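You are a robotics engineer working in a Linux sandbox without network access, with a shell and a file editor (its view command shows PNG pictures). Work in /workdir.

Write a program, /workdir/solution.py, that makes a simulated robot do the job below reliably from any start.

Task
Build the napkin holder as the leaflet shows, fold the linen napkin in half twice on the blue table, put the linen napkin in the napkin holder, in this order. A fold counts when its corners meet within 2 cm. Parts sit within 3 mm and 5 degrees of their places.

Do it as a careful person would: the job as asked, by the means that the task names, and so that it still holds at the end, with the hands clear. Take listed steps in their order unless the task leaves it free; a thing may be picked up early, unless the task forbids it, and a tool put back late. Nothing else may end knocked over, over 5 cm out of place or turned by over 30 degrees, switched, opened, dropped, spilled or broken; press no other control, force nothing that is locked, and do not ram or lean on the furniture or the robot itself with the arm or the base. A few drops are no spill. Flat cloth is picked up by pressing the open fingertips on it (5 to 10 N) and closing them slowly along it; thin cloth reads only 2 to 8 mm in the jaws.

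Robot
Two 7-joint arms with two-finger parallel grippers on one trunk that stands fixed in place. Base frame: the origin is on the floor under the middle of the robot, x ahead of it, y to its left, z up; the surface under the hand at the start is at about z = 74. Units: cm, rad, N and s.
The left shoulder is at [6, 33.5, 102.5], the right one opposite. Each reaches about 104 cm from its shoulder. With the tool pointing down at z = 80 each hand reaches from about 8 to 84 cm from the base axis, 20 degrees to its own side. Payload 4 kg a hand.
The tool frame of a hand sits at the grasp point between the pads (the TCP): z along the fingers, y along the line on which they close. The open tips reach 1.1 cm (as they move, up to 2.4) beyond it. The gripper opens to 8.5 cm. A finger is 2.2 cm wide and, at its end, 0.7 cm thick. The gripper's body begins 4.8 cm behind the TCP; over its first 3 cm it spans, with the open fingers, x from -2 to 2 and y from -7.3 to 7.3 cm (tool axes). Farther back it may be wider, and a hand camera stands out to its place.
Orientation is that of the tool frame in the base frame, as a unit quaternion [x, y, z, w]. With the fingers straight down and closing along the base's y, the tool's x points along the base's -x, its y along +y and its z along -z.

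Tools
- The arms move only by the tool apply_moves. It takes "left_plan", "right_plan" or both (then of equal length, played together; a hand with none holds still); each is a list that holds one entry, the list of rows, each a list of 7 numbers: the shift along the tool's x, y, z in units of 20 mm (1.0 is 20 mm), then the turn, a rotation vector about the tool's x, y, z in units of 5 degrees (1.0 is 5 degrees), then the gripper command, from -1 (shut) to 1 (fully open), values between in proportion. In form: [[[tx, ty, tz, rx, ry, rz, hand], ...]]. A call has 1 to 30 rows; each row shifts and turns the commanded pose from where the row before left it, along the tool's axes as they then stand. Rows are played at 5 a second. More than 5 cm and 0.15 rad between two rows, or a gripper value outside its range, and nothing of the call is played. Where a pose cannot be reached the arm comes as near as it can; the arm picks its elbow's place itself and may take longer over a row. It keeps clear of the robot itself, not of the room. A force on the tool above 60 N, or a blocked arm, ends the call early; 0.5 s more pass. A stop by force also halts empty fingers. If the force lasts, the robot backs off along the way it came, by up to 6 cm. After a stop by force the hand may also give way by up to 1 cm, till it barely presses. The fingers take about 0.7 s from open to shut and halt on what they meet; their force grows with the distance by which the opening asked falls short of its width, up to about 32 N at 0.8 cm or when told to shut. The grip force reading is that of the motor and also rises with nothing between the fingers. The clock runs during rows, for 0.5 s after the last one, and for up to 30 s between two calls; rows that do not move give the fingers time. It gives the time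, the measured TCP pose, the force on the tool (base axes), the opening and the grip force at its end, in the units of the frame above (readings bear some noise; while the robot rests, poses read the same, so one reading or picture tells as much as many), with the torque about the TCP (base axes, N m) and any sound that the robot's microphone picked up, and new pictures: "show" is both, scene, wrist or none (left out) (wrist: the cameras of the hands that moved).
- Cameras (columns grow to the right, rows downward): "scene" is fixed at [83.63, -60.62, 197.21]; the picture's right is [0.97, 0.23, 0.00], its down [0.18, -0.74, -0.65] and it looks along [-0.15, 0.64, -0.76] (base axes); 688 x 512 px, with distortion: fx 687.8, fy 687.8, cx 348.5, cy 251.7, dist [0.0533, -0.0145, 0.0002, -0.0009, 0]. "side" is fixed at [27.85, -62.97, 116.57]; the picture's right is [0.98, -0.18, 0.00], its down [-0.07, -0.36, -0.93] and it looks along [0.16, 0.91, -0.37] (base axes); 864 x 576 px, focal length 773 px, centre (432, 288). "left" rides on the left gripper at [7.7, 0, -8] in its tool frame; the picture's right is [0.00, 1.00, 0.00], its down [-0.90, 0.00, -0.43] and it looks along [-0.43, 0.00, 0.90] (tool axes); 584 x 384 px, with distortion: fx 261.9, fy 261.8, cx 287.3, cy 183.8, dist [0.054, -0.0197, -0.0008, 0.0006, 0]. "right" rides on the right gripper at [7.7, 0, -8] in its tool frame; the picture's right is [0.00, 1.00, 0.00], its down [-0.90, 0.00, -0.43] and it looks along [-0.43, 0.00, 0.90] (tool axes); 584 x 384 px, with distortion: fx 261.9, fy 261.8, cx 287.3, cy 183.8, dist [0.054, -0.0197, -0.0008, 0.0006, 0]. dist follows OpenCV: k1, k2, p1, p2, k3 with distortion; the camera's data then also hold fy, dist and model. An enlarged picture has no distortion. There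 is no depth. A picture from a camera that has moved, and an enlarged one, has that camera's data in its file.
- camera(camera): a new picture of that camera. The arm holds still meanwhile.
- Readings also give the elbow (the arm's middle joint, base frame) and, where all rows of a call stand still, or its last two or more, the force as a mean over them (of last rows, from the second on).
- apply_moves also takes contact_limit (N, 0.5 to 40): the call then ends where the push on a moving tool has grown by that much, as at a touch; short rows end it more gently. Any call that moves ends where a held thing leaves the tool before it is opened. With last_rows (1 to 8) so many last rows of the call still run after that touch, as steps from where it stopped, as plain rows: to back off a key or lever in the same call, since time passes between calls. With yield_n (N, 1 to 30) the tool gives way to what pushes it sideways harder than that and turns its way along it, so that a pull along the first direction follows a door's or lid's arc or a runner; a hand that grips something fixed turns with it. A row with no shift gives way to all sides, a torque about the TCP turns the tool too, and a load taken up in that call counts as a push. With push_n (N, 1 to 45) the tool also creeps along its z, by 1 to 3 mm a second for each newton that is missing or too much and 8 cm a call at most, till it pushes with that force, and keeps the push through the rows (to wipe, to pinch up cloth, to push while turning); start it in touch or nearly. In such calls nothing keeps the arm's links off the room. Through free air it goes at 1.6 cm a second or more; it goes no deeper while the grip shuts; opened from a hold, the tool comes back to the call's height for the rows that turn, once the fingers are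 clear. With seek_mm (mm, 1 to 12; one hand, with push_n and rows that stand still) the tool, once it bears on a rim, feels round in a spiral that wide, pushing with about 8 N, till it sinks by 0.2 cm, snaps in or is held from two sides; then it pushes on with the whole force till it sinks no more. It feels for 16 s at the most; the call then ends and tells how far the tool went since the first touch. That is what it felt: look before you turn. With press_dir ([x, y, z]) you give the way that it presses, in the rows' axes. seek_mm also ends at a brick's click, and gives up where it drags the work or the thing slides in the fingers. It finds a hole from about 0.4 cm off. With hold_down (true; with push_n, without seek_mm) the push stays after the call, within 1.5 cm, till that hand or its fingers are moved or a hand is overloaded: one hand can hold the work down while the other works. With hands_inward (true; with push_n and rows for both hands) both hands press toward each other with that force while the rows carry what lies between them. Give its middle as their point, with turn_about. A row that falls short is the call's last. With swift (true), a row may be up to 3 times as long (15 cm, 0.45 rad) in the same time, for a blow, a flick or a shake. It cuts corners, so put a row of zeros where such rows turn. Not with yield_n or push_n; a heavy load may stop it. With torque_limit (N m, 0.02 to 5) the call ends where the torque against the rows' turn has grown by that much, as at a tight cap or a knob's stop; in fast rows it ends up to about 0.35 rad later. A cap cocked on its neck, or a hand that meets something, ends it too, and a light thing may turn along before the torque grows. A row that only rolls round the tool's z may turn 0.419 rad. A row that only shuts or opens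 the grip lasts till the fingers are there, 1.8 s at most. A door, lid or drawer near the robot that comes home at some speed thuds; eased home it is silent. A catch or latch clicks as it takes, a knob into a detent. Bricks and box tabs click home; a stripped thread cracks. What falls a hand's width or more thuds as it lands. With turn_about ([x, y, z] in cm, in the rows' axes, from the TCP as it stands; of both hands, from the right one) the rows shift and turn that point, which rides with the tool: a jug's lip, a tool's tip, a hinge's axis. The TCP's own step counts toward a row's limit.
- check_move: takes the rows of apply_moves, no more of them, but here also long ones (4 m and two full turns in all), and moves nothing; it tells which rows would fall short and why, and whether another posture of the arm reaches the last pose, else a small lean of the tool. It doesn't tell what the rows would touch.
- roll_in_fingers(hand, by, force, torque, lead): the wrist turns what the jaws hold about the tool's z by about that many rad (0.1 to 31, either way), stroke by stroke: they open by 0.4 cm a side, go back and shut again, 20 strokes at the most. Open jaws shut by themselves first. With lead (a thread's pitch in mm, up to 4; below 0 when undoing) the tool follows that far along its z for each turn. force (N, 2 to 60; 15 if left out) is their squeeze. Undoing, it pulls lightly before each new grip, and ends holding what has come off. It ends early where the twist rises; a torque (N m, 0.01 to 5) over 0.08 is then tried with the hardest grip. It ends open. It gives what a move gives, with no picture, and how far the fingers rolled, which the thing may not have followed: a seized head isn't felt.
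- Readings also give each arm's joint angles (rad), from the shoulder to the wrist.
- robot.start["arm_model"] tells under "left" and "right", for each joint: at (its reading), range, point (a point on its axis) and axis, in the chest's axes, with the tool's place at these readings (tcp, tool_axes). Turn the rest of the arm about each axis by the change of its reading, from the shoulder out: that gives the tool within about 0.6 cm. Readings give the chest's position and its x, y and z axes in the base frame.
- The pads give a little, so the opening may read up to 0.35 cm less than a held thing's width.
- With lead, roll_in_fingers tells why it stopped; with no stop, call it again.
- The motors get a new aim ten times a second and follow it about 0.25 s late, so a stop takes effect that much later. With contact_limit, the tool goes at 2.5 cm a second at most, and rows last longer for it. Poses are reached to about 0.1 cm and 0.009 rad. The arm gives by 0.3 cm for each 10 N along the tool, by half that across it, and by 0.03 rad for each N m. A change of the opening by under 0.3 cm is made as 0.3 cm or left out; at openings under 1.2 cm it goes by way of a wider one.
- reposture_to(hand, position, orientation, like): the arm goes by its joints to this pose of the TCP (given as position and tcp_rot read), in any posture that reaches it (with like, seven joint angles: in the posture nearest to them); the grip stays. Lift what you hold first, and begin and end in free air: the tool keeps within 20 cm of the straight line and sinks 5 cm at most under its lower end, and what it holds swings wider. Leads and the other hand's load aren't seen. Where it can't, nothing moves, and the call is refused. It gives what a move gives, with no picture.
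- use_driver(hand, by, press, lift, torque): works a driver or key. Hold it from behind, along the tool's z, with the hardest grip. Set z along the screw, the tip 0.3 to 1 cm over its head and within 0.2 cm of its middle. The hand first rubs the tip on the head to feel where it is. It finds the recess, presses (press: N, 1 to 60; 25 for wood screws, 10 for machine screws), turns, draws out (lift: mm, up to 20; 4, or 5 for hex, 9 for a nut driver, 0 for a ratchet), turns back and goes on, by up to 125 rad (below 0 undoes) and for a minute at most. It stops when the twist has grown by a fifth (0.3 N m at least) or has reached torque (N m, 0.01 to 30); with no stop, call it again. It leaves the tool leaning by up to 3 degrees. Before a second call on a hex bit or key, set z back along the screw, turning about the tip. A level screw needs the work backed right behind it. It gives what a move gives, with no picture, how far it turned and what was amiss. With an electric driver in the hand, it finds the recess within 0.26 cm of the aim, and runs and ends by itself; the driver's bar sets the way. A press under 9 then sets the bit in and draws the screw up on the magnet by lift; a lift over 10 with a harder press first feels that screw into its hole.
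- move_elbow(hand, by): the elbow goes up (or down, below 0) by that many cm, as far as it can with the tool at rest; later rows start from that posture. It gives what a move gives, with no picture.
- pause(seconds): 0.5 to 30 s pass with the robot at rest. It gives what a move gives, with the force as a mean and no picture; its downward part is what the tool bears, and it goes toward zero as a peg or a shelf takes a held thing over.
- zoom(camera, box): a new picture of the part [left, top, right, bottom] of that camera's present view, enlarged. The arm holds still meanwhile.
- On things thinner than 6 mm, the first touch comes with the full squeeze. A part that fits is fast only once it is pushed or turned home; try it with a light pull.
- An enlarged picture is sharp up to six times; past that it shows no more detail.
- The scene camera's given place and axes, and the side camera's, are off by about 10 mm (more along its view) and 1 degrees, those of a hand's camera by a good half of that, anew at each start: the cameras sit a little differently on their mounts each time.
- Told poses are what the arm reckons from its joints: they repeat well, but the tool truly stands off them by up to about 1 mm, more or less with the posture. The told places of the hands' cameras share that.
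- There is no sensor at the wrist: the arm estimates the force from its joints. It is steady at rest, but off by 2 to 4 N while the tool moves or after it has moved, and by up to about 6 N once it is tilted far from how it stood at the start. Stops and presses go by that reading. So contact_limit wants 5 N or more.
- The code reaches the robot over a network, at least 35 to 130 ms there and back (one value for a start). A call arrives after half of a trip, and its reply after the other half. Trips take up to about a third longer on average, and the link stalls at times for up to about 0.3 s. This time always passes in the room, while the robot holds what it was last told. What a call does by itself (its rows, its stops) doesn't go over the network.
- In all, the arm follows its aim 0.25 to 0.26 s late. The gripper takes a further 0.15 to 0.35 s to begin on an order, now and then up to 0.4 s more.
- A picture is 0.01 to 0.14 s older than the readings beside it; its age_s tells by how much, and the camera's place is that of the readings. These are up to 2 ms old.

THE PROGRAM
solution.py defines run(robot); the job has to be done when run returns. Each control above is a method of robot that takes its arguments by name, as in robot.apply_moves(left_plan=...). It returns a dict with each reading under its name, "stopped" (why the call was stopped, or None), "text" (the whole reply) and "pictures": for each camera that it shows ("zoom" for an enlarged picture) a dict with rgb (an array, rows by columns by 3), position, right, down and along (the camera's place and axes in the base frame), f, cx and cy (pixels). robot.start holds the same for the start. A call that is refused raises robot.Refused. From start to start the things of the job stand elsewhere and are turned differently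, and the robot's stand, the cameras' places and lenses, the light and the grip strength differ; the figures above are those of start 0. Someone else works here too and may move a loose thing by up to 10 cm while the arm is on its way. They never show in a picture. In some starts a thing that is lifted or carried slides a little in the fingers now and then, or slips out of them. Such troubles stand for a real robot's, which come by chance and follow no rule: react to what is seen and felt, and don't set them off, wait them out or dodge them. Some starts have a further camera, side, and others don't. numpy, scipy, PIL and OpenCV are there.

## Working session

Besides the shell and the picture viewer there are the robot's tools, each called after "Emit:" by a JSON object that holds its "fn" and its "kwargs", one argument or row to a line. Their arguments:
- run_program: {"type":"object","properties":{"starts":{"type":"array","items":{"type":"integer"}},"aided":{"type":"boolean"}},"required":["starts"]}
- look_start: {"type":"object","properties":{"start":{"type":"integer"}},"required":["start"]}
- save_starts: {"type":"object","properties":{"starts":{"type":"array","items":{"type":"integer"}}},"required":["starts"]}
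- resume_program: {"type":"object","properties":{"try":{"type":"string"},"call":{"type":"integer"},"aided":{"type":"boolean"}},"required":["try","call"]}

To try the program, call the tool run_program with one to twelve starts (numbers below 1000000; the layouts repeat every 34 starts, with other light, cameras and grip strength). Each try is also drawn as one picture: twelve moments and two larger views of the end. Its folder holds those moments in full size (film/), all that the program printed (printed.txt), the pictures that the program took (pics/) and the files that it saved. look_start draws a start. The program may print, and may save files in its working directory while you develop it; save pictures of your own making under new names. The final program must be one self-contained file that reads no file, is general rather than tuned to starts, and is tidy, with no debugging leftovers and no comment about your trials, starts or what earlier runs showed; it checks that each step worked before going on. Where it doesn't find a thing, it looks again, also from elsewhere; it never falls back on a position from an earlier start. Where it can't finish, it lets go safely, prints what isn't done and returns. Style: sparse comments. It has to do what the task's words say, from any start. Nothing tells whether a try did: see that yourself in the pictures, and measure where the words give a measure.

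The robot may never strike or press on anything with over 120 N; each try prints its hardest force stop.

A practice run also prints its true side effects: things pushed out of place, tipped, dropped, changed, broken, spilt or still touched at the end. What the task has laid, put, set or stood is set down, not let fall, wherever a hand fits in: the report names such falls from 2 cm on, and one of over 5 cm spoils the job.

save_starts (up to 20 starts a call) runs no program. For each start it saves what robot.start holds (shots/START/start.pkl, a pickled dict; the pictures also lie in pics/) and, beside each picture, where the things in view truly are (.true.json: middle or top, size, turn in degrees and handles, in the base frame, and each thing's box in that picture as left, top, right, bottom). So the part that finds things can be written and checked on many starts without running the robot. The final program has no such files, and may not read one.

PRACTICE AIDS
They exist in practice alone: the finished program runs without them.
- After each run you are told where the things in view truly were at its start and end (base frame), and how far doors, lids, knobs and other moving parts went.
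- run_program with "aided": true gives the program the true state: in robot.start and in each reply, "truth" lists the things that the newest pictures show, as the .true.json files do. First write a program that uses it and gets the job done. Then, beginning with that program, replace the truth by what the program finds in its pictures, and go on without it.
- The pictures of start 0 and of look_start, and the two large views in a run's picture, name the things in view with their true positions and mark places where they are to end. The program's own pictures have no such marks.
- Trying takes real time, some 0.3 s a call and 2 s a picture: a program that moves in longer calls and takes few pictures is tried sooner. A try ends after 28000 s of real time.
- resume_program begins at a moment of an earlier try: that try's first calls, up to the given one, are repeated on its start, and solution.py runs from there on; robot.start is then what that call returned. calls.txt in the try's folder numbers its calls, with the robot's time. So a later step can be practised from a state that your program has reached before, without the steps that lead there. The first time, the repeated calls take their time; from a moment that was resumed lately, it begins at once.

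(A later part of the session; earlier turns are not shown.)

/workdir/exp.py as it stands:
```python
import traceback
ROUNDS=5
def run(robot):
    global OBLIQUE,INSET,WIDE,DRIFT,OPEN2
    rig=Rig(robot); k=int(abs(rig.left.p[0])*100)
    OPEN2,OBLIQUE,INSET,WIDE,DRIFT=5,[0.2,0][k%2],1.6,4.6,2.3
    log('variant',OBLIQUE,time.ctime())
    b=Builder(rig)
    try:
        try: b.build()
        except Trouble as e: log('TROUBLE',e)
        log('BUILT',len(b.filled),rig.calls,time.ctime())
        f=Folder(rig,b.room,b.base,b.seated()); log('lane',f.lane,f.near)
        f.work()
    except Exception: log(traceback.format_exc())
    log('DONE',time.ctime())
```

Emit:
{"fn": "run_program", "kwargs": {
  "starts": [0,13,20,25,9,33,16,15,27,19,3,8],
  "aided": true
}}

```text
start 0: the program ran to its end; ended at 343 s after 196 calls; force stops 0; side effects: linen napkin is still touched; picture: runs/039_start0/film.png
truly, at the start (base frame, cm): napkin holder middle [56.6, 6.3, 74.9], turned -6.0 degrees; corner post middle [38.2, 51.1, 76.4], turned 84.0 degrees; corner post middle [47.1, 35.6, 76.4], turned -125.0 degrees; corner post middle [53.5, 60.1, 76.4], turned 125.0 degrees; corner post middle [42.2, 47.5, 76.4], turned -111.0 degrees; side slat middle [56.8, 28.4, 75.8], turned -163.0 degrees; side slat middle [47.7, 41.4, 75.8], turned 179.0 degrees; side slat middle [65.4, 47.4, 75.8], turned -89.0 degrees; linen napkin middle [57.0, 71.2, 76.2], its own corners [[57.9, 68.5, 74.6], [64.5, 63.5, 74.9], [65.4, 71.6, 77.6], [42.3, 77.5, 74.2]], 24% lying open; blue table top [68.5, 49.0, 74.0], turned 180.0 degrees; napkin holder top [56.6, 6.3, 75.8], turned -6.0 degrees
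truly, at the end (base frame, cm): napkin holder middle [56.6, 6.3, 74.9], turned -6.0 degrees; corner post middle [43.2, -4.6, 77.0], turned 84.0 degrees; corner post middle [45.7, 19.7, 77.0], turned -96.0 degrees; corner post middle [67.4, -7.2, 77.0], turned 84.0 degrees; corner post middle [70.0, 17.1, 77.0], turned -96.0 degrees; side slat middle [68.7, 5.0, 76.7], turned -96.0 degrees; side slat middle [57.9, 18.4, 76.7], turned 174.0 degrees; side slat middle [44.5, 7.6, 76.7], turned -96.0 degrees; linen napkin middle [39.4, -7.5, 86.2], its own corners [[45.6, 2.2, 77.6], [33.2, -16.4, 98.8], [35.4, -19.0, 81.5], [38.0, 7.2, 74.1]], 19% lying open; blue table top [68.5, 49.0, 74.0], turned 180.0 degrees; napkin holder top [56.6, 6.3, 75.8], turned -6.0 degrees; leaflet middle [82.6, 46.7, 87.3], turned -85.0 degrees

start 13: the program ran to its end; ended at 601 s after 309 calls; force stops 0; side effects: none; picture: runs/039_start13/film.png
truly, at the start (base frame, cm): napkin holder middle [53.9, 18.4, 74.9], turned 4.0 degrees; corner post middle [48.6, 65.4, 76.4], turned -29.0 degrees; corner post middle [41.6, 49.1, 76.4], turned -176.0 degrees; corner post middle [44.8, 37.0, 76.4], turned -172.0 degrees; corner post middle [45.2, 54.5, 76.4], turned 30.0 degrees; side slat middle [51.6, 45.5, 75.8], turned -82.0 degrees; side slat middle [60.7, 45.5, 75.8], turned -105.0 degrees; side slat middle [66.4, 60.6, 75.8], turned 90.0 degrees; linen napkin middle [55.6, 78.3, 76.1], its own corners [[57.9, 75.5, 74.5], [64.0, 72.2, 75.1], [58.6, 79.4, 78.7], [41.8, 85.1, 74.3]], 25% lying open; blue table top [68.5, 49.0, 74.0], turned 180.0 degrees; napkin holder top [53.9, 18.4, 75.8], turned 4.0 degrees
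truly, at the end (base frame, cm): napkin holder middle [53.2, 15.9, 74.9], turned 3.0 degrees; corner post middle [64.8, 28.6, 77.0], turned 2.0 degrees; corner post middle [41.5, 3.1, 77.0], turned -177.0 degrees; corner post middle [65.9, 4.2, 77.0], turned -177.0 degrees; corner post middle [40.4, 27.5, 77.0], turned 2.0 degrees; side slat middle [65.4, 16.5, 76.7], turned -87.0 degrees; side slat middle [52.7, 26.9, 76.4], turned -177.0 degrees; side slat middle [41.0, 15.4, 76.7], turned 93.0 degrees; linen napkin middle [54.0, 59.9, 74.1], its own corners [[70.9, 77.0, 75.5], [37.0, 78.1, 74.3], [35.7, 42.8, 74.6], [69.3, 42.2, 75.8]], 96% lying open; blue table top [68.5, 49.0, 74.0], turned 180.0 degrees; napkin holder top [53.2, 15.9, 75.8], turned 3.0 degrees
Starting over: the hands did not reach the napkin

start 20: the program ran to its end; ended at 486 s after 256 calls; force stops 0; side effects: none; picture: runs/039_start20/film.png
truly, at the start (base frame, cm): napkin holder middle [55.3, 9.0, 74.9], turned -80.0 degrees; corner post middle [39.3, 31.2, 76.4], turned 121.0 degrees; corner post middle [41.5, 37.0, 76.4], turned 162.0 degrees; corner post middle [44.7, 42.6, 76.4], turned -137.0 degrees; corner post middle [38.1, 51.0, 76.4], turned -76.0 degrees; side slat middle [69.9, 40.4, 75.8], turned -92.0 degrees; side slat middle [55.8, 43.8, 75.8], turned 66.0 degrees; side slat middle [63.2, 38.9, 75.8], turned -92.0 degrees; linen napkin middle [55.9, 71.8, 75.9], its own corners [[58.5, 69.6, 74.3], [65.6, 66.3, 74.6], [62.7, 72.4, 78.8], [41.2, 76.6, 74.4]], 24% lying open; blue table top [68.5, 44.0, 74.0], turned -180.0 degrees; napkin holder top [55.3, 9.0, 75.8], turned -80.0 degrees
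truly, at the end (base frame, cm): napkin holder middle [55.2, 9.0, 74.9], turned -80.0 degrees; corner post middle [41.1, 19.0, 77.0], turned 100.0 degrees; corner post middle [65.2, 23.1, 77.0], turned -170.0 degrees; corner post middle [69.3, -1.0, 77.0], turned -170.0 degrees; corner post middle [45.3, -5.1, 77.0], turned -81.0 degrees; side slat middle [53.2, 21.0, 76.7], turned -170.0 degrees; side slat middle [57.3, -3.0, 76.7], turned 10.0 degrees; side slat middle [67.3, 11.1, 76.7], turned -80.0 degrees; linen napkin middle [55.6, 9.3, 76.2], its own corners [[46.0, 15.8, 76.1], [46.5, 15.6, 76.4], [46.4, 16.5, 77.1], [48.4, 17.5, 75.9]], 25% lying open; blue table top [68.5, 44.0, 74.0], turned -180.0 degrees; napkin holder top [55.2, 9.0, 75.8], turned -80.0 degrees; leaflet middle [88.9, 32.7, 87.3], turned -81.0 degrees

start 25: the program ran to its end; ended at 697 s after 353 calls; force stops 0; side effects: none; picture: runs/039_start25/film.png
truly, at the start (base frame, cm): napkin holder middle [52.5, 7.8, 74.9], turned 92.0 degrees; corner post middle [69.0, 63.0, 76.4], turned 11.0 degrees; corner post middle [49.6, 50.2, 76.4], turned 30.0 degrees; corner post middle [49.1, 63.2, 76.4], turned -106.0 degrees; corner post middle [54.6, 54.0, 76.4], turned 4.0 degrees; side slat middle [47.1, 30.9, 75.8], turned 177.0 degrees; side slat middle [62.5, 39.7, 75.8], turned -92.0 degrees; side slat middle [69.3, 43.3, 75.8], turned 100.0 degrees; linen napkin middle [59.2, 75.6, 76.3], its own corners [[60.0, 72.8, 74.1], [66.2, 68.7, 74.1], [68.3, 74.2, 77.5], [45.7, 83.7, 74.1]], 23% lying open; blue table top [68.5, 49.0, 74.0], turned 180.0 degrees; napkin holder top [52.5, 7.8, 75.8], turned 92.0 degrees
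truly, at the end (base frame, cm): napkin holder middle [52.5, 7.8, 74.9], turned 92.0 degrees; corner post middle [65.2, -3.8, 77.0], turned 2.0 degrees; corner post middle [40.9, -4.9, 77.0], turned 2.0 degrees; corner post middle [39.8, 19.5, 77.0], turned -87.0 degrees; corner post middle [64.2, 20.6, 77.0], turned 3.0 degrees; side slat middle [52.0, 20.0, 76.7], turned -178.0 degrees; side slat middle [40.3, 7.3, 76.7], turned -88.0 degrees; side slat middle [53.0, -4.4, 76.7], turned -178.0 degrees; linen napkin middle [57.3, 38.2, 74.7], its own corners [[46.0, 26.6, 74.7], [37.4, 49.2, 74.1], [68.2, 55.8, 75.0], [67.4, 25.8, 74.1]], 59% lying open; blue table top [68.5, 49.0, 74.0], turned 180.0 degrees; napkin holder top [52.5, 7.8, 75.8], turned 92.0 degrees; leaflet middle [85.4, 42.6, 87.3], turned -92.0 degrees
Starting over: the napkin was not carried as planned

start 9: the program ran to its end; ended at 430 s after 229 calls; force stops 0; side effects: none; picture: runs/039_start9/film.png
truly, at the start (base frame, cm): napkin holder middle [51.3, 14.3, 74.9], turned -86.0 degrees; corner post middle [53.4, 65.8, 76.4], turned -126.0 degrees; corner post middle [61.0, 38.8, 76.4], turned -100.0 degrees; corner post middle [55.8, 39.5, 76.4], turned -35.0 degrees; corner post middle [41.5, 55.5, 76.4], turned 61.0 degrees; side slat middle [55.1, 53.9, 75.8], turned -2.0 degrees; side slat middle [59.9, 34.0, 75.8], turned 179.0 degrees; side slat middle [58.8, 46.2, 75.8], turned -16.0 degrees; linen napkin middle [53.6, 87.6, 76.1], its own corners [[55.6, 84.3, 74.1], [63.0, 84.3, 74.7], [58.3, 90.6, 78.7], [38.9, 92.5, 74.1]], 25% lying open; blue table top [68.5, 54.0, 74.0], turned 180.0 degrees; napkin holder top [51.3, 14.3, 75.8],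 turned -86.0 degrees
truly, at the end (base frame, cm): napkin holder middle [51.3, 14.3, 74.9], turned -86.0 degrees; corner post middle [53.3, 65.9, 76.4], turned -129.0 degrees; corner post middle [64.7, 38.0, 75.0], turned -100.0 degrees; corner post middle [59.8, 39.4, 75.0], turned 79.0 degrees; corner post middle [45.4, 54.0, 75.0], turned -113.0 degrees; side slat middle [54.0, 33.1, 74.6], turned 1.0 degrees; side slat middle [52.2, 2.2, 76.7], turned -176.0 degrees; side slat middle [50.4, 26.5, 76.7], turned 4.0 degrees; linen napkin middle [48.5, 44.3, 75.8], its own corners [[40.8, 51.3, 74.2], [46.8, 45.5, 77.2], [50.6, 34.8, 74.1], [50.2, 42.8, 74.3]], 19% lying open; blue table top [68.5, 54.0, 74.0], turned 180.0 degrees; napkin holder top [51.3, 14.3, 75.8], turned -86.0 degrees; leaflet middle [85.4, 52.2, 87.3], turned -89.0 degrees
Starting over: the napkin was not carried as planned
Starting over: a pinch came up empty
Starting over: a pinch came up empty
Starting over: the hands did not reach the napkin

start 33: the program ran to its end; ended at 583 s after 293 calls; force stops 0; side effects: none; picture: runs/039_start33/film.png
truly, at the start (base frame, cm): napkin holder middle [53.6, 3.5, 74.9], turned 15.0 degrees; corner post middle [39.9, 31.8, 76.4], turned -111.0 degrees; corner post middle [50.4, 59.3, 76.4], turned 177.0 degrees; corner post middle [51.1, 28.2, 76.4], turned -33.0 degrees; corner post middle [47.6, 38.5, 76.4], turned -146.0 degrees; side slat middle [55.0, 46.3, 75.8], turned -95.0 degrees; side slat middle [61.7, 36.5, 75.8], turned -97.0 degrees; side slat middle [67.7, 45.1, 75.8], turned -99.0 degrees; linen napkin middle [57.6, 72.1, 75.8], its own corners [[59.8, 70.4, 74.9], [65.8, 66.8, 75.0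], [54.2, 63.5, 74.1], [45.7, 81.2, 74.3]], 28% lying open; blue table top [68.5, 44.0, 74.0], turned 180.0 degrees; napkin holder top [53.6, 3.5, 75.8], turned 15.0 degrees
truly, at the end (base frame, cm): napkin holder middle [53.6, 3.5, 74.9], turned 15.0 degrees; corner post middle [62.2, 18.4, 77.0], turned -77.0 degrees; corner post middle [44.9, -11.4, 77.0], turned -166.0 degrees; corner post middle [38.7, 12.2, 77.0], turned 15.0 degrees; corner post middle [68.5, -5.2, 77.0], turned -166.0 degrees; side slat middle [65.4, 6.6, 76.7], turned -75.0 degrees; side slat middle [41.8, 0.3, 76.7], turned -75.0 degrees; side slat middle [50.4, 15.3, 76.7], turned -165.0 degrees; linen napkin middle [55.6, 3.8, 76.3], its own corners [[45.5, 8.1, 75.9], [47.4, 10.2, 76.2], [46.0, 12.4, 76.1], [45.3, 11.3, 75.9]], 27% lying open; blue table top [68.5, 44.0, 74.0], turned 180.0 degrees; napkin holder top [53.6, 3.5, 75.8], turned 15.0 degrees; leaflet middle [87.8, 41.3, 87.3], turned -95.0 degrees; radio middle [88.8, -37.9, 83.6], turned -83.0 degrees

start 16: the program ran to its end; ended at 511 s after 255 calls; force stops 0; side effects: none; picture: runs/039_start16/film.png
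truly, at the start (base frame, cm): napkin holder middle [49.5, 8.9, 74.9], turned 158.0 degrees; corner post middle [54.8, 35.9, 76.4], turned -135.0 degrees; corner post middle [39.3, 55.0, 76.4], turned -9.0 degrees; corner post middle [59.2, 30.1, 76.4], turned 111.0 degrees; corner post middle [56.0, 42.9, 76.4], turned -124.0 degrees; side slat middle [51.5, 54.1, 75.8], turned -133.0 degrees; side slat middle [36.5, 39.3, 75.8], turned -111.0 degrees; side slat middle [61.5, 47.0, 75.8], turned -89.0 degrees; linen napkin middle [50.5, 72.8, 75.8], its own corners [[52.6, 70.7, 75.1], [58.5, 66.8, 74.6], [49.1, 65.2, 74.1], [37.3, 81.3, 74.2]], 27% lying open; blue table top [63.5, 49.0, 74.0], turned 180.0 degrees; napkin holder top [49.5, 8.9, 75.8], turned 158.0 degrees; leaflet middle [80.0, 52.1, 87.3], turned -91.0 degrees
truly, at the end (base frame, cm): napkin holder middle [49.5, 8.9, 74.9], turned 158.0 degrees; corner post middle [33.6, 2.2, 77.0], turned -112.0 degrees; corner post middle [42.8, 24.8, 77.0], turned -21.0 degrees; corner post middle [56.2, -7.0, 77.0], turned 68.0 degrees; corner post middle [65.3, 15.6, 77.0], turned -112.0 degrees; side slat middle [60.8, 4.3, 76.7], turned -112.0 degrees; side slat middle [38.2, 13.5, 76.7], turned -112.0 degrees; side slat middle [44.9, -2.4, 76.7], turned -22.0 degrees; linen napkin middle [50.4, 44.4, 74.2], its own corners [[63.2, 63.6, 74.5], [64.6, 30.6, 76.2], [34.5, 25.3, 74.4], [31.9, 60.6, 74.6]], 91% lying open; blue table top [63.5, 49.0, 74.0], turned 180.0 degrees; napkin holder top [49.5, 8.9, 75.8], turned 158.0 degrees; leaflet middle [80.0, 52.1, 87.3], turned -91.0 degrees
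Starting over: the napkin was not carried as planned
Starting over: the napkin was not carried as planned
Starting over: the napkin was not carried as planned

start 15: the program ran to its end; ended at 588 s after 284 calls; force stops 0; side effects: none; picture: runs/039_start15/film.png
truly, at the start (base frame, cm): napkin holder middle [53.1, 14.8, 74.9], turned 139.0 degrees; corner post middle [39.2, 50.8, 76.4], turned -148.0 degrees; corner post middle [42.5, 45.4, 76.4], turned 177.0 degrees; corner post middle [41.2, 55.5, 76.4], turned -107.0 degrees; corner post middle [54.4, 60.3, 76.4], turned 107.0 degrees; side slat middle [54.8, 46.3, 75.8], turned 57.0 degrees; side slat middle [46.3, 65.1, 75.8], turned 177.0 degrees; side slat middle [65.7, 48.8, 75.8], turned 76.0 degrees; linen napkin middle [54.7, 76.0, 76.0], its own corners [[56.5, 72.1, 74.1], [63.3, 69.0, 74.9], [61.3, 79.0, 76.3], [41.0, 79.4, 74.1]], 22% lying open; blue table top [68.5, 49.0, 74.0], turned 180.0 degrees; napkin holder top [53.1, 14.8, 75.8], turned 139.0 degrees
truly, at the end (base frame, cm): napkin holder middle [53.0, 14.7, 74.9], turned 140.0 degrees; corner post middle [51.6, 31.9, 77.0], turned -130.0 degrees; corner post middle [35.8, 13.4, 77.0], turned 140.0 degrees; corner post middle [70.2, 16.0, 77.0], turned -130.0 degrees; corner post middle [54.4, -2.5, 77.0], turned 139.0 degrees; side slat middle [43.7, 22.6, 76.7], turned 49.0 degrees; side slat middle [45.1, 5.4, 76.7], turned 140.0 degrees; side slat middle [62.3, 6.8, 76.7], turned 50.0 degrees; linen napkin middle [58.6, 58.5, 74.4], its own corners [[70.5, 41.7, 76.8], [46.3, 41.6, 74.1], [40.9, 76.2, 74.1], [69.0, 67.6, 74.1]], 74% lying open; blue table top [68.5, 49.0, 74.0], turned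 180.0 degrees; napkin holder top [53.0, 14.7, 75.8], turned 140.0 degrees
Starting over: the hands did not reach the napkin
Starting over: the hands did not reach the napkin

start 27: the program ran to its end; ended at 486 s after 274 calls; force stops 0; side effects: linen napkin is still touched; picture: runs/039_start27/film.png
truly, at the start (base frame, cm): napkin holder middle [43.9, 13.1, 74.9], turned -117.0 degrees; corner post middle [30.8, 56.5, 76.4], turned -78.0 degrees; corner post middle [30.5, 36.5, 76.4], turned -36.0 degrees; corner post middle [33.4, 64.1, 76.4], turned 119.0 degrees; corner post middle [39.1, 60.0, 76.4], turned -12.0 degrees; side slat middle [43.2, 53.6, 75.8], turned -86.0 degrees; side slat middle [48.9, 56.4, 75.8], turned -100.0 degrees; side slat middle [57.5, 60.2, 75.8], turned -79.0 degrees; linen napkin middle [40.6, 84.2, 75.8], its own corners [[42.9, 82.4, 74.0], [49.6, 78.5, 74.6], [47.5, 84.5, 77.3], [26.1, 91.2, 74.4]], 25% lying open; blue table top [58.5, 54.0, 74.0], turned -180.0 degrees; napkin holder top [43.9, 13.1, 75.8], turned -117.0 degrees; leaflet middle [77.4, 44.6, 87.3], turned -87.0 degrees
truly, at the end (base frame, cm): napkin holder middle [43.5, 12.9, 74.9], turned -117.0 degrees; corner post middle [30.8, 56.5, 76.4], turned -78.0 degrees; corner post middle [27.2, 7.5, 77.0], turned -27.0 degrees; corner post middle [45.7, 10.3, 78.2], turned 147.0 degrees; corner post middle [38.1, 29.3, 77.0], turned -27.0 degrees; side slat middle [49.0, 23.8, 76.7], turned -27.0 degrees; side slat middle [54.5, 7.5, 76.7], turned -117.0 degrees; side slat middle [38.0, 2.0, 76.7], turned -27.0 degrees; linen napkin middle [20.2, 76.4, 104.2], its own corners [[19.0, 82.2, 99.8], [14.8, 75.4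, 83.6], [20.5, 70.8, 90.6], [17.5, 77.3, 114.6]], 10% lying open; blue table top [58.5, 54.0, 74.0], turned -180.0 degrees; napkin holder top [43.5, 12.9, 75.8], turned -117.0 degrees
Starting over: the napkin was not carried as planned
Starting over: no second corner lies open
Starting over: the napkin was not carried as planned

start 19: the program ran to its end; ended at 475 s after 254 calls; force stops 0; side effects: none; picture: runs/039_start19/film.png
truly, at the start (base frame, cm): napkin holder middle [48.1, 11.2, 74.9], turned 50.0 degrees; corner post middle [44.4, 42.9, 76.4], turned -178.0 degrees; corner post middle [45.0, 38.8, 76.4], turned -88.0 degrees; corner post middle [62.6, 34.1, 76.4], turned -52.0 degrees; corner post middle [42.7, 61.8, 76.4], turned 17.0 degrees; side slat middle [49.7, 49.3, 75.8], turned -95.0 degrees; side slat middle [56.0, 46.7, 75.8], turned -92.0 degrees; side slat middle [65.3, 56.1, 75.8], turned 81.0 degrees; linen napkin middle [48.8, 78.3, 76.2], its own corners [[50.7, 74.8, 74.1], [56.7, 71.4, 74.2], [57.5, 78.8, 77.4], [34.8, 83.5, 74.1]], 21% lying open; blue table top [63.5, 49.0, 74.0], turned 180.0 degrees; napkin holder top [48.1, 11.2, 75.8], turned 50.0 degrees
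truly, at the end (base frame, cm): napkin holder middle [47.9, 11.1, 74.9], turned 51.0 degrees; corner post middle [46.2, 28.3, 77.0], turned -130.0 degrees; corner post middle [30.8, 9.4, 77.0], turned -129.0 degrees; corner post middle [65.1, 12.8, 77.0], turned -39.0 degrees; corner post middle [49.6, -6.0, 77.0], turned 51.0 degrees; side slat middle [40.2, 1.7, 76.7], turned -39.0 degrees; side slat middle [55.7, 20.6, 76.7], turned -39.0 degrees; side slat middle [38.5, 18.9, 76.7], turned 51.0 degrees; linen napkin middle [42.0, 57.3, 76.3], its own corners [[35.6, 64.7, 74.1], [44.8, 51.8, 74.4], [35.8, 56.5, 76.1], [53.8, 61.6, 74.1]], 16% lying open; blue table top [63.5, 49.0, 74.0], turned 180.0 degrees; napkin holder top [47.9, 11.1, 75.8], turned 51.0 degrees; leaflet middle [82.4, 39.3, 87.3], turned -87.0 degrees
Starting over: the napkin was not carried as planned
Starting over: the napkin was not carried as planned
Starting over: the napkin was not carried as planned
Starting over: the napkin was not carried as planned
Starting over: the napkin was not carried as planned

start 3: the program ran to its end; ended at 458 s after 250 calls; force stops 0; side effects: none; picture: runs/039_start3/film.png
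truly, at the start (base frame, cm): napkin holder middle [55.9, 12.4, 74.9], turned -78.0 degrees; corner post middle [65.3, 41.4, 76.4], turned -143.0 degrees; corner post middle [40.8, 61.2, 76.4], turned -53.0 degrees; corner post middle [59.9, 45.1, 76.4], turned -68.0 degrees; corner post middle [59.7, 34.3, 76.4], turned 40.0 degrees; side slat middle [48.3, 47.6, 75.8], turned -93.0 degrees; side slat middle [44.8, 43.6, 75.8], turned -91.0 degrees; side slat middle [53.5, 43.0, 75.8], turned -80.0 degrees; linen napkin middle [52.5, 81.9, 76.2], its own corners [[54.8, 78.7, 74.2], [61.4, 77.3, 74.4], [58.7, 82.7, 79.0], [38.1, 86.2, 74.3]], 23% lying open; blue table top [68.5, 49.0, 74.0], turned 180.0 degrees; napkin holder top [55.9, 12.4, 75.8], turned -78.0 degrees
truly, at the end (base frame, cm): napkin holder middle [55.9, 12.4, 74.9], turned -78.0 degrees; corner post middle [65.3, 26.9, 77.0], turned -168.0 degrees; corner post middle [41.4, 21.9, 77.0], turned -78.0 degrees; corner post middle [46.4, -2.0, 77.0], turned -78.0 degrees; corner post middle [70.3, 3.0, 77.0], turned 12.0 degrees; side slat middle [58.4, 0.5, 76.7], turned -168.0 degrees; side slat middle [53.4, 24.4, 76.7], turned -168.0 degrees; side slat middle [67.8, 15.0, 76.7], turned -78.0 degrees; linen napkin middle [58.8, 12.3, 76.3], its own corners [[48.9, 19.0, 76.5], [47.7, 16.0, 76.1], [49.1, 14.4, 76.0], [47.9, 16.8, 76.4]], 25% lying open; blue table top [68.5, 49.0, 74.0], turned 180.0 degrees; napkin holder top [55.9, 12.4, 75.8], turned -78.0 degrees; leaflet middle [87.7, 33.8, 87.3], turned -81.0 degrees
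truly, parts that move: radio volume knob turns from 0 (shut) to 270 (open) degrees: 0 at the start, 0 to 0 on the way, 0 at the end

start 8: the program ran to its end; ended at 494 s after 276 calls; force stops 0; side effects: none; picture: runs/039_start8/film.png
truly, at the start (base frame, cm): napkin holder middle [45.4, 16.2, 74.9], turned -85.0 degrees; corner post middle [46.0, 58.2, 76.4], turned -2.0 degrees; corner post middle [39.3, 68.2, 76.4], turned -81.0 degrees; corner post middle [66.4, 44.1, 76.4], turned 26.0 degrees; corner post middle [50.2, 41.3, 76.4], turned 151.0 degrees; side slat middle [38.1, 52.2, 75.8], turned -81.0 degrees; side slat middle [56.2, 46.8, 75.8], turned -81.0 degrees; side slat middle [61.6, 48.2, 75.8], turned -94.0 degrees; linen napkin middle [46.9, 74.8, 76.0], its own corners [[49.3, 72.6, 74.3], [56.0, 71.7, 74.9], [52.5, 61.8, 74.1], [31.3, 79.6, 74.2]], 31% lying open; blue table top [63.5, 49.0, 74.0], turned 180.0 degrees; napkin holder top [45.4, 16.2, 75.8], turned -85.0 degrees
truly, at the end (base frame, cm): napkin holder middle [45.4, 16.2, 74.9], turned -85.0 degrees; corner post middle [32.2, 27.4, 77.0], turned 5.0 degrees; corner post middle [42.0, 68.6, 75.0], turned -81.0 degrees; corner post middle [34.2, 3.0, 77.0], turned 5.0 degrees; corner post middle [56.5, 29.4, 77.0], turned 95.0 degrees; side slat middle [57.5, 17.2, 76.7], turned -85.0 degrees; side slat middle [44.3, 28.4, 76.7], turned 5.0 degrees; side slat middle [46.4, 4.0, 76.7], turned -175.0 degrees; linen napkin middle [43.9, 58.8, 76.0], its own corners [[32.3, 59.8, 74.1], [42.0, 53.6, 74.0], [52.3, 58.5, 74.1], [42.3, 57.5, 74.0]], 21% lying open; blue table top [63.5, 49.0, 74.0], turned 180.0 degrees; napkin holder top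 [45.4, 16.2, 75.8], turned -85.0 degrees; leaflet middle [82.5, 48.7, 87.3], turned -85.0 degrees
Starting over: a pinch came up empty
Starting over: the napkin was not carried as planned
Starting over: the napkin was not carried as planned
Starting over: the napkin was not carried as planned
```

```bash
cd /workdir; ls; ls runs | tail -20; wc -l src/*.py exp.py; cat src/fold.py
```

```text
__pycache__
exp.py
explib.py
last.py
lib.py
mk.sh
mont.py
pics
runs
shots
solution.py
src
start0
t1.py
t2.py
t3.py
t4.py
t5.py
t6.py
tl.py
v
031_start0
032_start0
033_start0
034_start0
035_start0
036_start0
037_start0
038_start0
039_start0
039_start13
039_start15
039_start16
039_start19
039_start20
039_start25
039_start27
039_start3
039_start33
039_start8
039_start9
  191 src/base.py
  287 src/build.py
  100 src/cloth.py
   71 src/dbg.py
  348 src/fold.py
  217 src/parts.py
  106 src/vision.py
   16 exp.py
 1336 total


class Mishap(Exception):
    """A step with the napkin did not work; the work goes on from a fresh look."""


class Folder:
    """Spreads the napkin, folds it twice and lays it in the holder, with both hands."""

    def __init__(self, rig, room, base, parts):
        self.rig, self.left, self.right = rig, rig.left, rig.right
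        self.room, self.base, self.solids = room, base, [base] + parts
        self.near, self.span = room.near - 0.5, 0.0
        self.grid = grid = Grid((self.near - 2, -22), (self.near + 56, 104), 0.15)
        self.table = (room.grid.value(room.top, grid.xy) > 0.5) & ~grid.fill(base.footprint(), 0.5)
        self.lane = self.find_lane()
        self.where = np.array([self.near + 19, 76.0])

    def clearance(self, pose, width=0.0):
        points = hand_points(*pose, width, dense=True)
        return min([self.room.leaflet_gap(points).min() - 0.5] + [s.gap(points).min() for s in self.solids])

    def find_lane(self):
        """The y of the napkin's right hem, as near to the holder as the leaning right hand allows."""
        for y in np.arange(self.base.footprint()[:, 1].max() + 3, 44, 0.5):
            poses = [self.draw_end(y + 1), pinch_pose(self.right, np.array([self.near + 20, y + 1, TABLE]), -QUARTER, 3.8, 0.3),
                     self.hold((self.near + 3, y + 2), 0, 1.6, 0.3)[self.right]]
            if min(self.clearance(pose, 3.8) for pose in poses) > 0.9:
                break
        return float(y)

    def draw_end(self, y):
        tip = np.array([self.near + 34, y, TABLE + 2.2])
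        return tip_pose(self.right, tip, self.right.bearing(tip) - math.pi + 0.15)

    def hold(self, start, angle, height, back=0.0, splay=(0.0, 0.3)):
        """Both hands on a line from the right fingertips at start; back swings the tips against the way of laying."""
        u = heading(angle)
        return {self.left: tip_pose(self.left, at(start + u * self.span, TABLE + height), angle - math.pi, perp(u) * back - u * splay[0]),
                self.right: tip_pose(self.right, at(start, TABLE + height), angle - math.pi, perp(u) * back + u * splay[1])}

    def carry(self, stations, step=2.5):
        arms = list(stations[0])
        stopped = self.rig.move({arm: [s[arm] for s in stations] for arm in arms}, step)
        if stopped or min(arm.opening for arm in arms) < 0.05 or max(dist(arm.p, stations[-1][arm][0]) for arm in arms) > 3:
            raise Mishap("the napkin was not carried as planned")

    def take_up_line(self, slack=0.0):
        """Notes the distance between the pinches; gives the line that they lie on."""
        start, end = tip_of(self.right)[:2], tip_of(self.left)[:2]
        self.span = dist(start, end) - slack
        return start, angle_of(end - start)

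    def see(self, height=42, spread=8.0, park=True):
        """The outline of the napkin, looked for around where it should be."""
        left, right, grid = self.left, self.right, self.grid
        lowest, seen = np.ones(grid.xy.shape[:2], np.float32), np.zeros(grid.xy.shape[:2], bool)
        spots = [self.where + Y * s for s in sorted({-spread, spread}, key=lambda s: abs(self.where[1] + s - left.p[1]))]
        spares = [np.array([self.near + 20, y]) for y in (self.lane + 10, self.lane + 35, 88)]
        left.width = 8.5
        for k in range(7):
            goals = {left: [(at(left.p, max(left.p[2], 86)), None), overhead(left, spots.pop(0), height)]}
            if park and k == 0:
                goals[right] = [(at(right.p, max(right.p[2], 88)), None), ((self.near + 2, -14, 100), down(-2.2))]
            self.rig.move(goals)
            view = left.look()
            layer, ok = grid.seen(view, yellow(view), TABLE + 0.15)
            lowest, seen = np.where(ok, np.minimum(lowest, layer), lowest), seen | ok
            if spots:
                continue
            mask = largest(grid.grown(grid.grown((lowest > 0) & seen & self.table, -0.6), 0.6))
            mask = grid.grown(mask, 0.6) & (lowest > 0) & seen & self.table
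            beyond = grid.grown(mask, 0.6) & self.table & ~seen
            if mask.sum() * grid.cell ** 2 < 60:
                if not spares:
                    break
                spots = [spares.pop(0)]
            elif beyond.sum() > 20 and k < 5 and park:
                spots = [np.median(grid.xy[beyond], 0)]
            else:
                outline = Outline(grid, mask, seen & self.table)
                self.where = outline.centre
                dbg('seen', self, outline)
                return outline
        raise Trouble("the napkin was not found on the table")

    def pinch(self, poses, width, force=8, drift=np.zeros(3)):
        """Presses the open fingertips on the cloth and closes them slowly; the hands drift meanwhile."""
        rig = self.rig
        for arm in poses:
            arm.width = width
        rig.move({a: [(at(a.p, max(a.p[2], 86)), None), (at(p, 87), R), (p + UP * 2.5, R)] for a, (p, R) in poses.items()})
        if max(dist(a.p, p + UP * 2.5) for a, (p, R) in poses.items()) > 0.8:
            raise Mishap("the hands did not reach the napkin")
        rig.move({a: [(p + UP * 0.5, R), (p + UP * 0.25, R)] for a, (p, R) in poses.items()}, step=0.7)
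        rig.play({a: [(a.p, a.R, width)] * 5 for a in poses}, push_n=force)
        rig.play({a: [(a.p + drift * min(t, 1), a.R, width * max(1 - t, 0)) for t in np.arange(1, 7) / 4] for a in poses}, push_n=force)
        dbg('pinched', self, poses)
        if min(a.opening for a in poses) < 0.05:
            raise Mishap("a pinch came up empty")

    def let_go(self, arms, width=4.0):
        self.rig.play({a: [(a.p, a.R, w) for w in (width / 2, width, width, width)] for a in arms})
        self.rig.move({a: [(a.p - a.R[:, 2] * 6, None), (a.p - a.R[:, 2] * 8 + UP * 8 - at(X, 0) * 6, None)] for a in arms}, step=3)

    def lowest_corner(self, plumb):
        """The lowest point of the hanging napkin, from two places of the right hand's camera."""
        right, lines = self.right, []
        way = heading(right.bearing(plumb))
        right.width = 8.5
        for side in (5, -5):
            right.go(at(plumb - way * 15 + perp(way) * side, 96), down(angle_of(way) - math.pi, way * 1.15))
            self.rig.call("pause", seconds=1.0)
            view = right.look()
            cloth = np.argwhere(cv2.morphologyEx(((yellow(view) > 0) & (view.free > 0)).astype(np.uint8), cv2.MORPH_OPEN, np.ones((3, 3))))
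            ground = view.ground(cloth[:, ::-1], TABLE)
            over_table = self.grid.value(self.grid.grown(self.table, -2.0) & (self.grid.xy[..., 0] < self.room.foot[0] - 3), ground) > 0.5
            mask = np.zeros(view.free.shape, bool)
            mask[tuple(cloth[over_table].T)] = True
            if mask.sum() < 300:
                return None
            rays = view.rays(np.argwhere(largest(mask))[:, ::-1])
            rays /= np.linalg.norm(rays, axis=1, keepdims=True)
            lines.append((view.pos, unit(rays[np.argsort(rays[:, 2] / (rays[:, :2] @ way))[:8]].mean(0))))
        across = [np.eye(3) - np.outer(d, d) for _, d in lines]
        tip = np.linalg.solve(sum(across), sum(m @ p for m, (p, _) in zip(across, lines)))
        dbg('lowest', self, tip, np.linalg.norm(across[0] @ (tip - lines[0][0])))
        return tip if np.linalg.norm(across[0] @ (tip - lines[0][0])) < 1.2 and dist(tip[:2], plumb) < 13 else None

    def hang(self, outline):
        """Lifts the napkin by a hem near a corner; gives the corner that then hangs lowest."""
        left = self.left
        options = []
        for score, k in outline.corners() or [(0, int(np.argmax(outline.seen)))]:
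            for sense in (1, -1):
                run = outline.straight(k, sense)[0]
                j = (k + sense * int(np.clip(run - 1.5, 6.5, 8.5) / Outline.STEP)) % len(outline.points)
                spot = at(outline.points[j] + outline.inward(j) * 1.5, TABLE)
                for yaw in angle_of(outline.inward(j)) + np.array([QUARTER, -QUARTER]):
                    pose = pinch_pose(left, spot, yaw, 3.4)
                    if outline.seen[j] and self.clearance(pose, 3.4) > 0.5 and left.stretch(*pose) < 0:
                        options.append((score + 0.3 * min(run, 11) + 0.5 * min(left.wrist_room(*pose), 2), yaw, pose))
        if not options:
            raise Trouble("the napkin lies out of reach")
        _, yaw, pose = max(options, key=lambda o: o[0])
        self.pinch({left: pose}, 3.4)
        plumb = np.array([self.near + 12, 53.0])
        self.carry([{left: tip_pose(left, at(tip_of(left), 88), yaw)}, {left: tip_pose(left, at((tip_of(left)[:2] + plumb) / 2, 115), -QUARTER)}], 3.5)
        for z in (133, 125, 117, 109):
            self.carry([{left: tip_pose(left, at(plumb, z), -QUARTER)}], 3)
            tip = self.lowest_corner(plumb)
            if tip is not None:
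                return tip
        raise Mishap("the napkin's lowest corner was not seen")

    def draw(self, stations):
        """Hangs the napkin from both hands and draws it over the table's near edge, so that it lies out behind them."""
        near, y = self.near, self.lane + 1
        stations = stations + [self.hold(np.array([near + dx, y]), QUARTER, h) for dx, h in ((5, 39), (-4.5, 38), (-4.5, 19), (6, 11), (24, 9))]
        last = self.hold(np.array([near + 34, y]), QUARTER, 2.2, -0.2)
        self.carry(stations[:-2], 3)
        self.carry(stations[-2:] + [{**last, self.right: self.draw_end(y)}], 2.2)
        self.where = np.array([near + 18, y + SIDE / 2])

    def corner_pinch(self, arm, corner, along, inward):
        return pinch_pose(arm, at(corner + along * 1.0 + inward * 1.8, TABLE), angle_of(inward) - QUARTER, 3.8)

    def shake_out(self, outline):
        """Gets two neighbouring corners of a crumpled napkin into the hands, and draws it out."""
        left, right = self.left, self.right
        tip = self.hang(outline)
        way = heading(right.bearing(tip))
        R = down(angle_of(way) - math.pi, way * 1.35)
        if tip[2] < 86:
            self.carry([{left: tip_pose(left, tip_of(left) + UP * (86 - tip[2]), -QUARTER)}], 1.5)
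            tip = at(tip, 86)
        p = tip + UP * 2.0 - R[:, 2] * 0.4
        right.via([(p - R[:, 2] * 7, R), (p, R)], step=2)
        right.grip(0, rows=4)
        right.grip(0)
        dbg('got', self)
        self.span = 0.97 * dist(tip_of(left), tip + UP * 2.0)
        self.draw([])
        self.let_go([left], 3.5)
        self.where = np.array([self.near + 12, self.lane + 26])
        outline, held = self.see(40, 0, park=False), tip_of(right)[:2]
        corners = [k for _, k in outline.corners() if 26 < dist(outline.points[k], held) < 38]
        if not corners:
            raise Mishap("no second corner lies open")
        k = min(corners, key=lambda k: outline.points[k, 0])
        along = outline.straight(k, 1)[1]
        self.pinch({left: self.corner_pinch(left, outline.points[k], along, perp(along))}, 3.8)
        start, angle = self.take_up_line()
        lift = {arm: (arm.p + UP * 10, None) for arm in (left, right)}
        self.draw([lift, self.hold(np.array([self.near + 17, self.lane + 1]), (angle + QUARTER) / 2, 28)])
        self.let_go([left, right])

    def near_hem(self, outline):
        """The two near corners with the directions of their side hems, if they lie open."""
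        ends = [outline.farthest(-X - Y), outline.farthest(-X + Y)]
        right, left = outline.points[ends]
        sides = [outline.straight(k, sense, 0.7) for k, sense in zip(ends, (1, -1))]
        square = max(abs(way @ unit(left - right)) for _, way in sides) < 0.4 and min(run for run, _ in sides) > 5
        return ends if square and 31 < dist(right, left) < 37 and outline.seen[ends].all() else None

    def draw_again(self, outline, ends):
        (right, left), (out_right, out_left) = outline.points[ends], [outline.straight(k, s)[1] for k, s in zip(ends, (1, -1))]
        self.pinch({self.right: self.corner_pinch(self.right, right, perp(out_right), out_right),
                    self.left: self.corner_pinch(self.left, left, -perp(out_left), out_left)}, 3.8)
        start, angle = self.take_up_line()
        self.span = max(self.span, SIDE - 2.8)
        self.draw([self.hold(start + X * 2, angle, 12), self.hold(np.array([self.near + 10, self.lane + 1]), QUARTER, 30)])
        self.let_go([self.left, self.right])

    def middles(self, outline, ends):
        """The middles of the side hems, if the napkin lies flat enough to tell where they are."""
        right, left = outline.points[ends]
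        points = [outline.along(k, sense * np.arange(0, 22, Outline.STEP)) for k, sense in zip(ends, (1, -1))]
        right, left = [line[np.argmin(np.abs(np.linalg.norm(line - line[0], axis=1) - SIDE / 2))] for line in points]
        flat = min(outline.straight(k, sense, 0.7)[0] for k, sense in zip(ends, (1, -1))) > 22
        skew = dist(points[0][0], left) - dist(points[1][0], right)
        dbg('middles', self, flat, round(skew, 2), round(dist(right, left), 2), round(outline.area / SIDE ** 2, 3), right, left)
        if flat and abs(skew) < 0.8 and abs(dist(right, left) - SIDE) < 1.2 and outline.area > 0.9 * SIDE ** 2 and abs(right[1] - self.lane) < 3:
            return right, left
        return None

    def lay(self, end, angle, sense, splay=(0.0, 0.3)):
        """Trails the hanging halves onto the table, sets the fold down at end and lets go of it."""
        back = perp(heading(angle)) * sense
        self.carry([self.hold(end + back * d, angle, h, 0.3 * sense, splay) for d, h in ((22, 19), (18, 14.5), (8, 6), (0, 1.6))], 2)
        dbg('in', self)
        self.open_fold(-at(back, 0))
        self.where = end + heading(angle) * self.span / 2 + back * 7

    def open_fold(self, ahead):
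        arms = (self.left, self.right)
        self.rig.play({a: [(a.p + ahead * d, a.R, w) for d, w in ((0, 0.5), (0, 1.0), (0.2, 1.4), (0.5, 1.8), (0.8, 2), (1, 2))] for a in arms})
        self.rig.move({a: [(a.p + ahead + UP * 2, None), (a.p + ahead + UP * 11, None)] for a in arms}, step=1.8)

    def fold_once(self, right, left):
        u = unit(left - right)
        yaw = angle_of(u) - math.pi
        self.pinch({self.right: pinch_pose(self.right, at(right + u * 1.0, TABLE), yaw, 3.8, 0.15),
                    self.left: pinch_pose(self.left, at(left - u * 1.1, TABLE), yaw, 3.8)}, 3.8)
        start, angle = self.take_up_line(-0.1)
        depth = min(self.room.leaflet_gap(at((self.near, self.lane + dy), TABLE)) for dy in (0, 18)) / 0.81
        end = np.array([self.near + 2 + np.clip((depth - SIDE) / 2, 1, 2.5), self.lane + 2])
        self.carry([self.hold(start, angle, 8), self.hold(start, angle, 22), self.hold(end + [5, 10], 0.8, 23, 0.1),
                    self.hold(end + Y * 23, 0, 22, 0.3, (-0.2, 0.3))], 2.8)
        dbg('hung', self)
        self.lay(end, 0, 1, (-0.2, 0.3))

    def fold_twice(self, outline):
        middle, axis, _, _ = outline.frame(X)
        u, yaw, left = perp(axis), angle_of(axis) - QUARTER, self.left
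        self.pinch({self.right: pinch_pose(self.right, at(outline.hem(middle, -u) + u * 1.2, TABLE), yaw, OPEN2, 0.3),
                    left: pinch_pose(left, at(outline.hem(middle, u) - u * 1.6, TABLE), yaw + OBLIQUE, OPEN2)}, OPEN2)
        # A fold of cloth may stand crosswise between the pads, which then do not reach the lower layer.
        p, R = left.p, left.R
        for roll in (0.5, -0.5, 0.7, -0.7):
            if left.opening < 0.85:
                break
            left.go(p + UP * 0.2, R, width=1.8)
            left.go(p + UP * 0.05, turn(UP, roll) @ R)
            left.grip(0)
            left.go(p, R)
            dbg('unjam', self, roll, left.opening)
        start, angle = self.take_up_line(-0.1)
        end = np.array([self.near + 4.5, start[1] + 0.5])
        self.carry([self.hold(start, angle, 8), self.hold(start, angle, 20)])
        dbg('hung', self)
        self.lay(end, QUARTER, -1)

    def lay_in(self, outline):
        """Takes the folded napkin by its last fold and trails it over the holder's side onto the base."""
        middle, axis, _, width = outline.frame(X)
        u, yaw, poses = perp(axis), angle_of(axis) - QUARTER, {}
        for arm, side, least in ((self.right, -1, 0.3), (self.left, 1, 0.0)):
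            spot = outline.hem(middle + u * side * (width / 2 - 1.9), -axis, 0.8) + axis * INSET
            poses[arm] = pinch_pose(arm, at(spot, TABLE), yaw, WIDE, least)
        self.pinch(poses, WIDE, drift=at(axis, 0) * DRIFT)
        start, angle = self.take_up_line()
        self.carry([self.hold(start + axis, angle, 8), self.hold(start + axis * 5, angle, 26)])
        dbg('hung', self)
        angle = QUARTER + wrap(self.base.yaw, QUARTER)
        u = heading(angle)
        ahead, start = -perp(u), self.base.centre[:2] - u * self.span / 2
        self.carry([self.hold(start + ahead * d, angle, h, b) for d, h, b in ((-17, 26, 0), (-16, 16, 0), (-3, 10, 0.1), (4, 6, 0.2), (7.5, 3.4, 0.2))], 2.2)
        dbg('in', self)
        self.open_fold(at(ahead, 0) * 0.3)
        dbg('end', self)

    def put_down(self):
        """Lays whatever the hands hold on the table, and lets go."""
        rig, arms = self.rig, [a for a in (self.left, self.right) if 0.05 < a.opening < 1.4]
        idle = [a for a in (self.left, self.right) if a not in arms]
        for arm in idle:
            arm.go(arm.p - arm.R[:, 2] * 3 + UP * 4, width=4)
        if self.right in idle:
            self.right.via([(at(self.right.p, max(self.right.p[2], 90)), None), ((self.near + 2, -14, 100), down(-2.2))])
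        elif idle:
            self.left.via([(at(self.left.p, max(self.left.p[2], 90)), None), tip_pose(self.left, (self.near + 14, 82, 100), -QUARTER)])
        if not arms:
            return
        if len(arms) == 2:
            self.span = min(dist(tip_of(self.left), tip_of(self.right)), 44)
        top = 39 if len(arms) == 2 else 50
        stations = [{a: tip_pose(a, at(tip_of(a), TABLE + top), split(a.R)[0]) for a in arms}] if min(tip_of(a)[0] for a in arms) < self.near + 2 else []
        for dx, h in ((6, top), (10, 22), (20, 3)):
            start = np.array([self.near + dx, self.lane + (3 if len(arms) == 2 else 10 if arms == [self.right] else 25)])
            stations.append(self.hold(start, QUARTER, h) if len(arms) == 2 else {arms[0]: tip_pose(arms[0], at(start, TABLE + h), -2.0)})
        rig.move({a: [s[a] for s in stations] for a in arms}, 3)
        self.let_go(arms)
        self.where = np.array([self.near + 16, self.lane + 18])

    def fold_and_stow(self, middles):
        self.fold_once(*middles)
        outline = self.see(40, 0)
        _, _, length, width = outline.frame(X)
        if abs(length - SIDE - 0.6) > 1.5 or abs(width - SIDE / 2 - 0.3) > 1.5:
            raise Mishap("the first fold is not even")
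        self.fold_twice(outline)
        outline = self.see(36, 0)
        _, _, length, width = outline.frame(X)
        if max(length, width) > SIDE / 2 + 2.5:
            raise Mishap("the second fold is not even")
        self.lay_in(outline)

    def work(self):
        draws = 0
        for _ in range(ROUNDS):
            try:
                outline = self.see()
                ends = self.near_hem(outline)
                middles = ends and self.middles(outline, ends)
                if middles:
                    return self.fold_and_stow(middles)
                draws = draws + 1 if ends and draws < 2 else 0
                dbg('round', self, draws)
                if draws:
                    self.draw_again(outline, ends)
                else:
                    self.shake_out(outline)
            except Mishap as mishap:
                print("Starting over:", mishap)
                dbg('mishap', self, mishap)
                self.put_down()
        raise Trouble("the napkin could not be folded")
```

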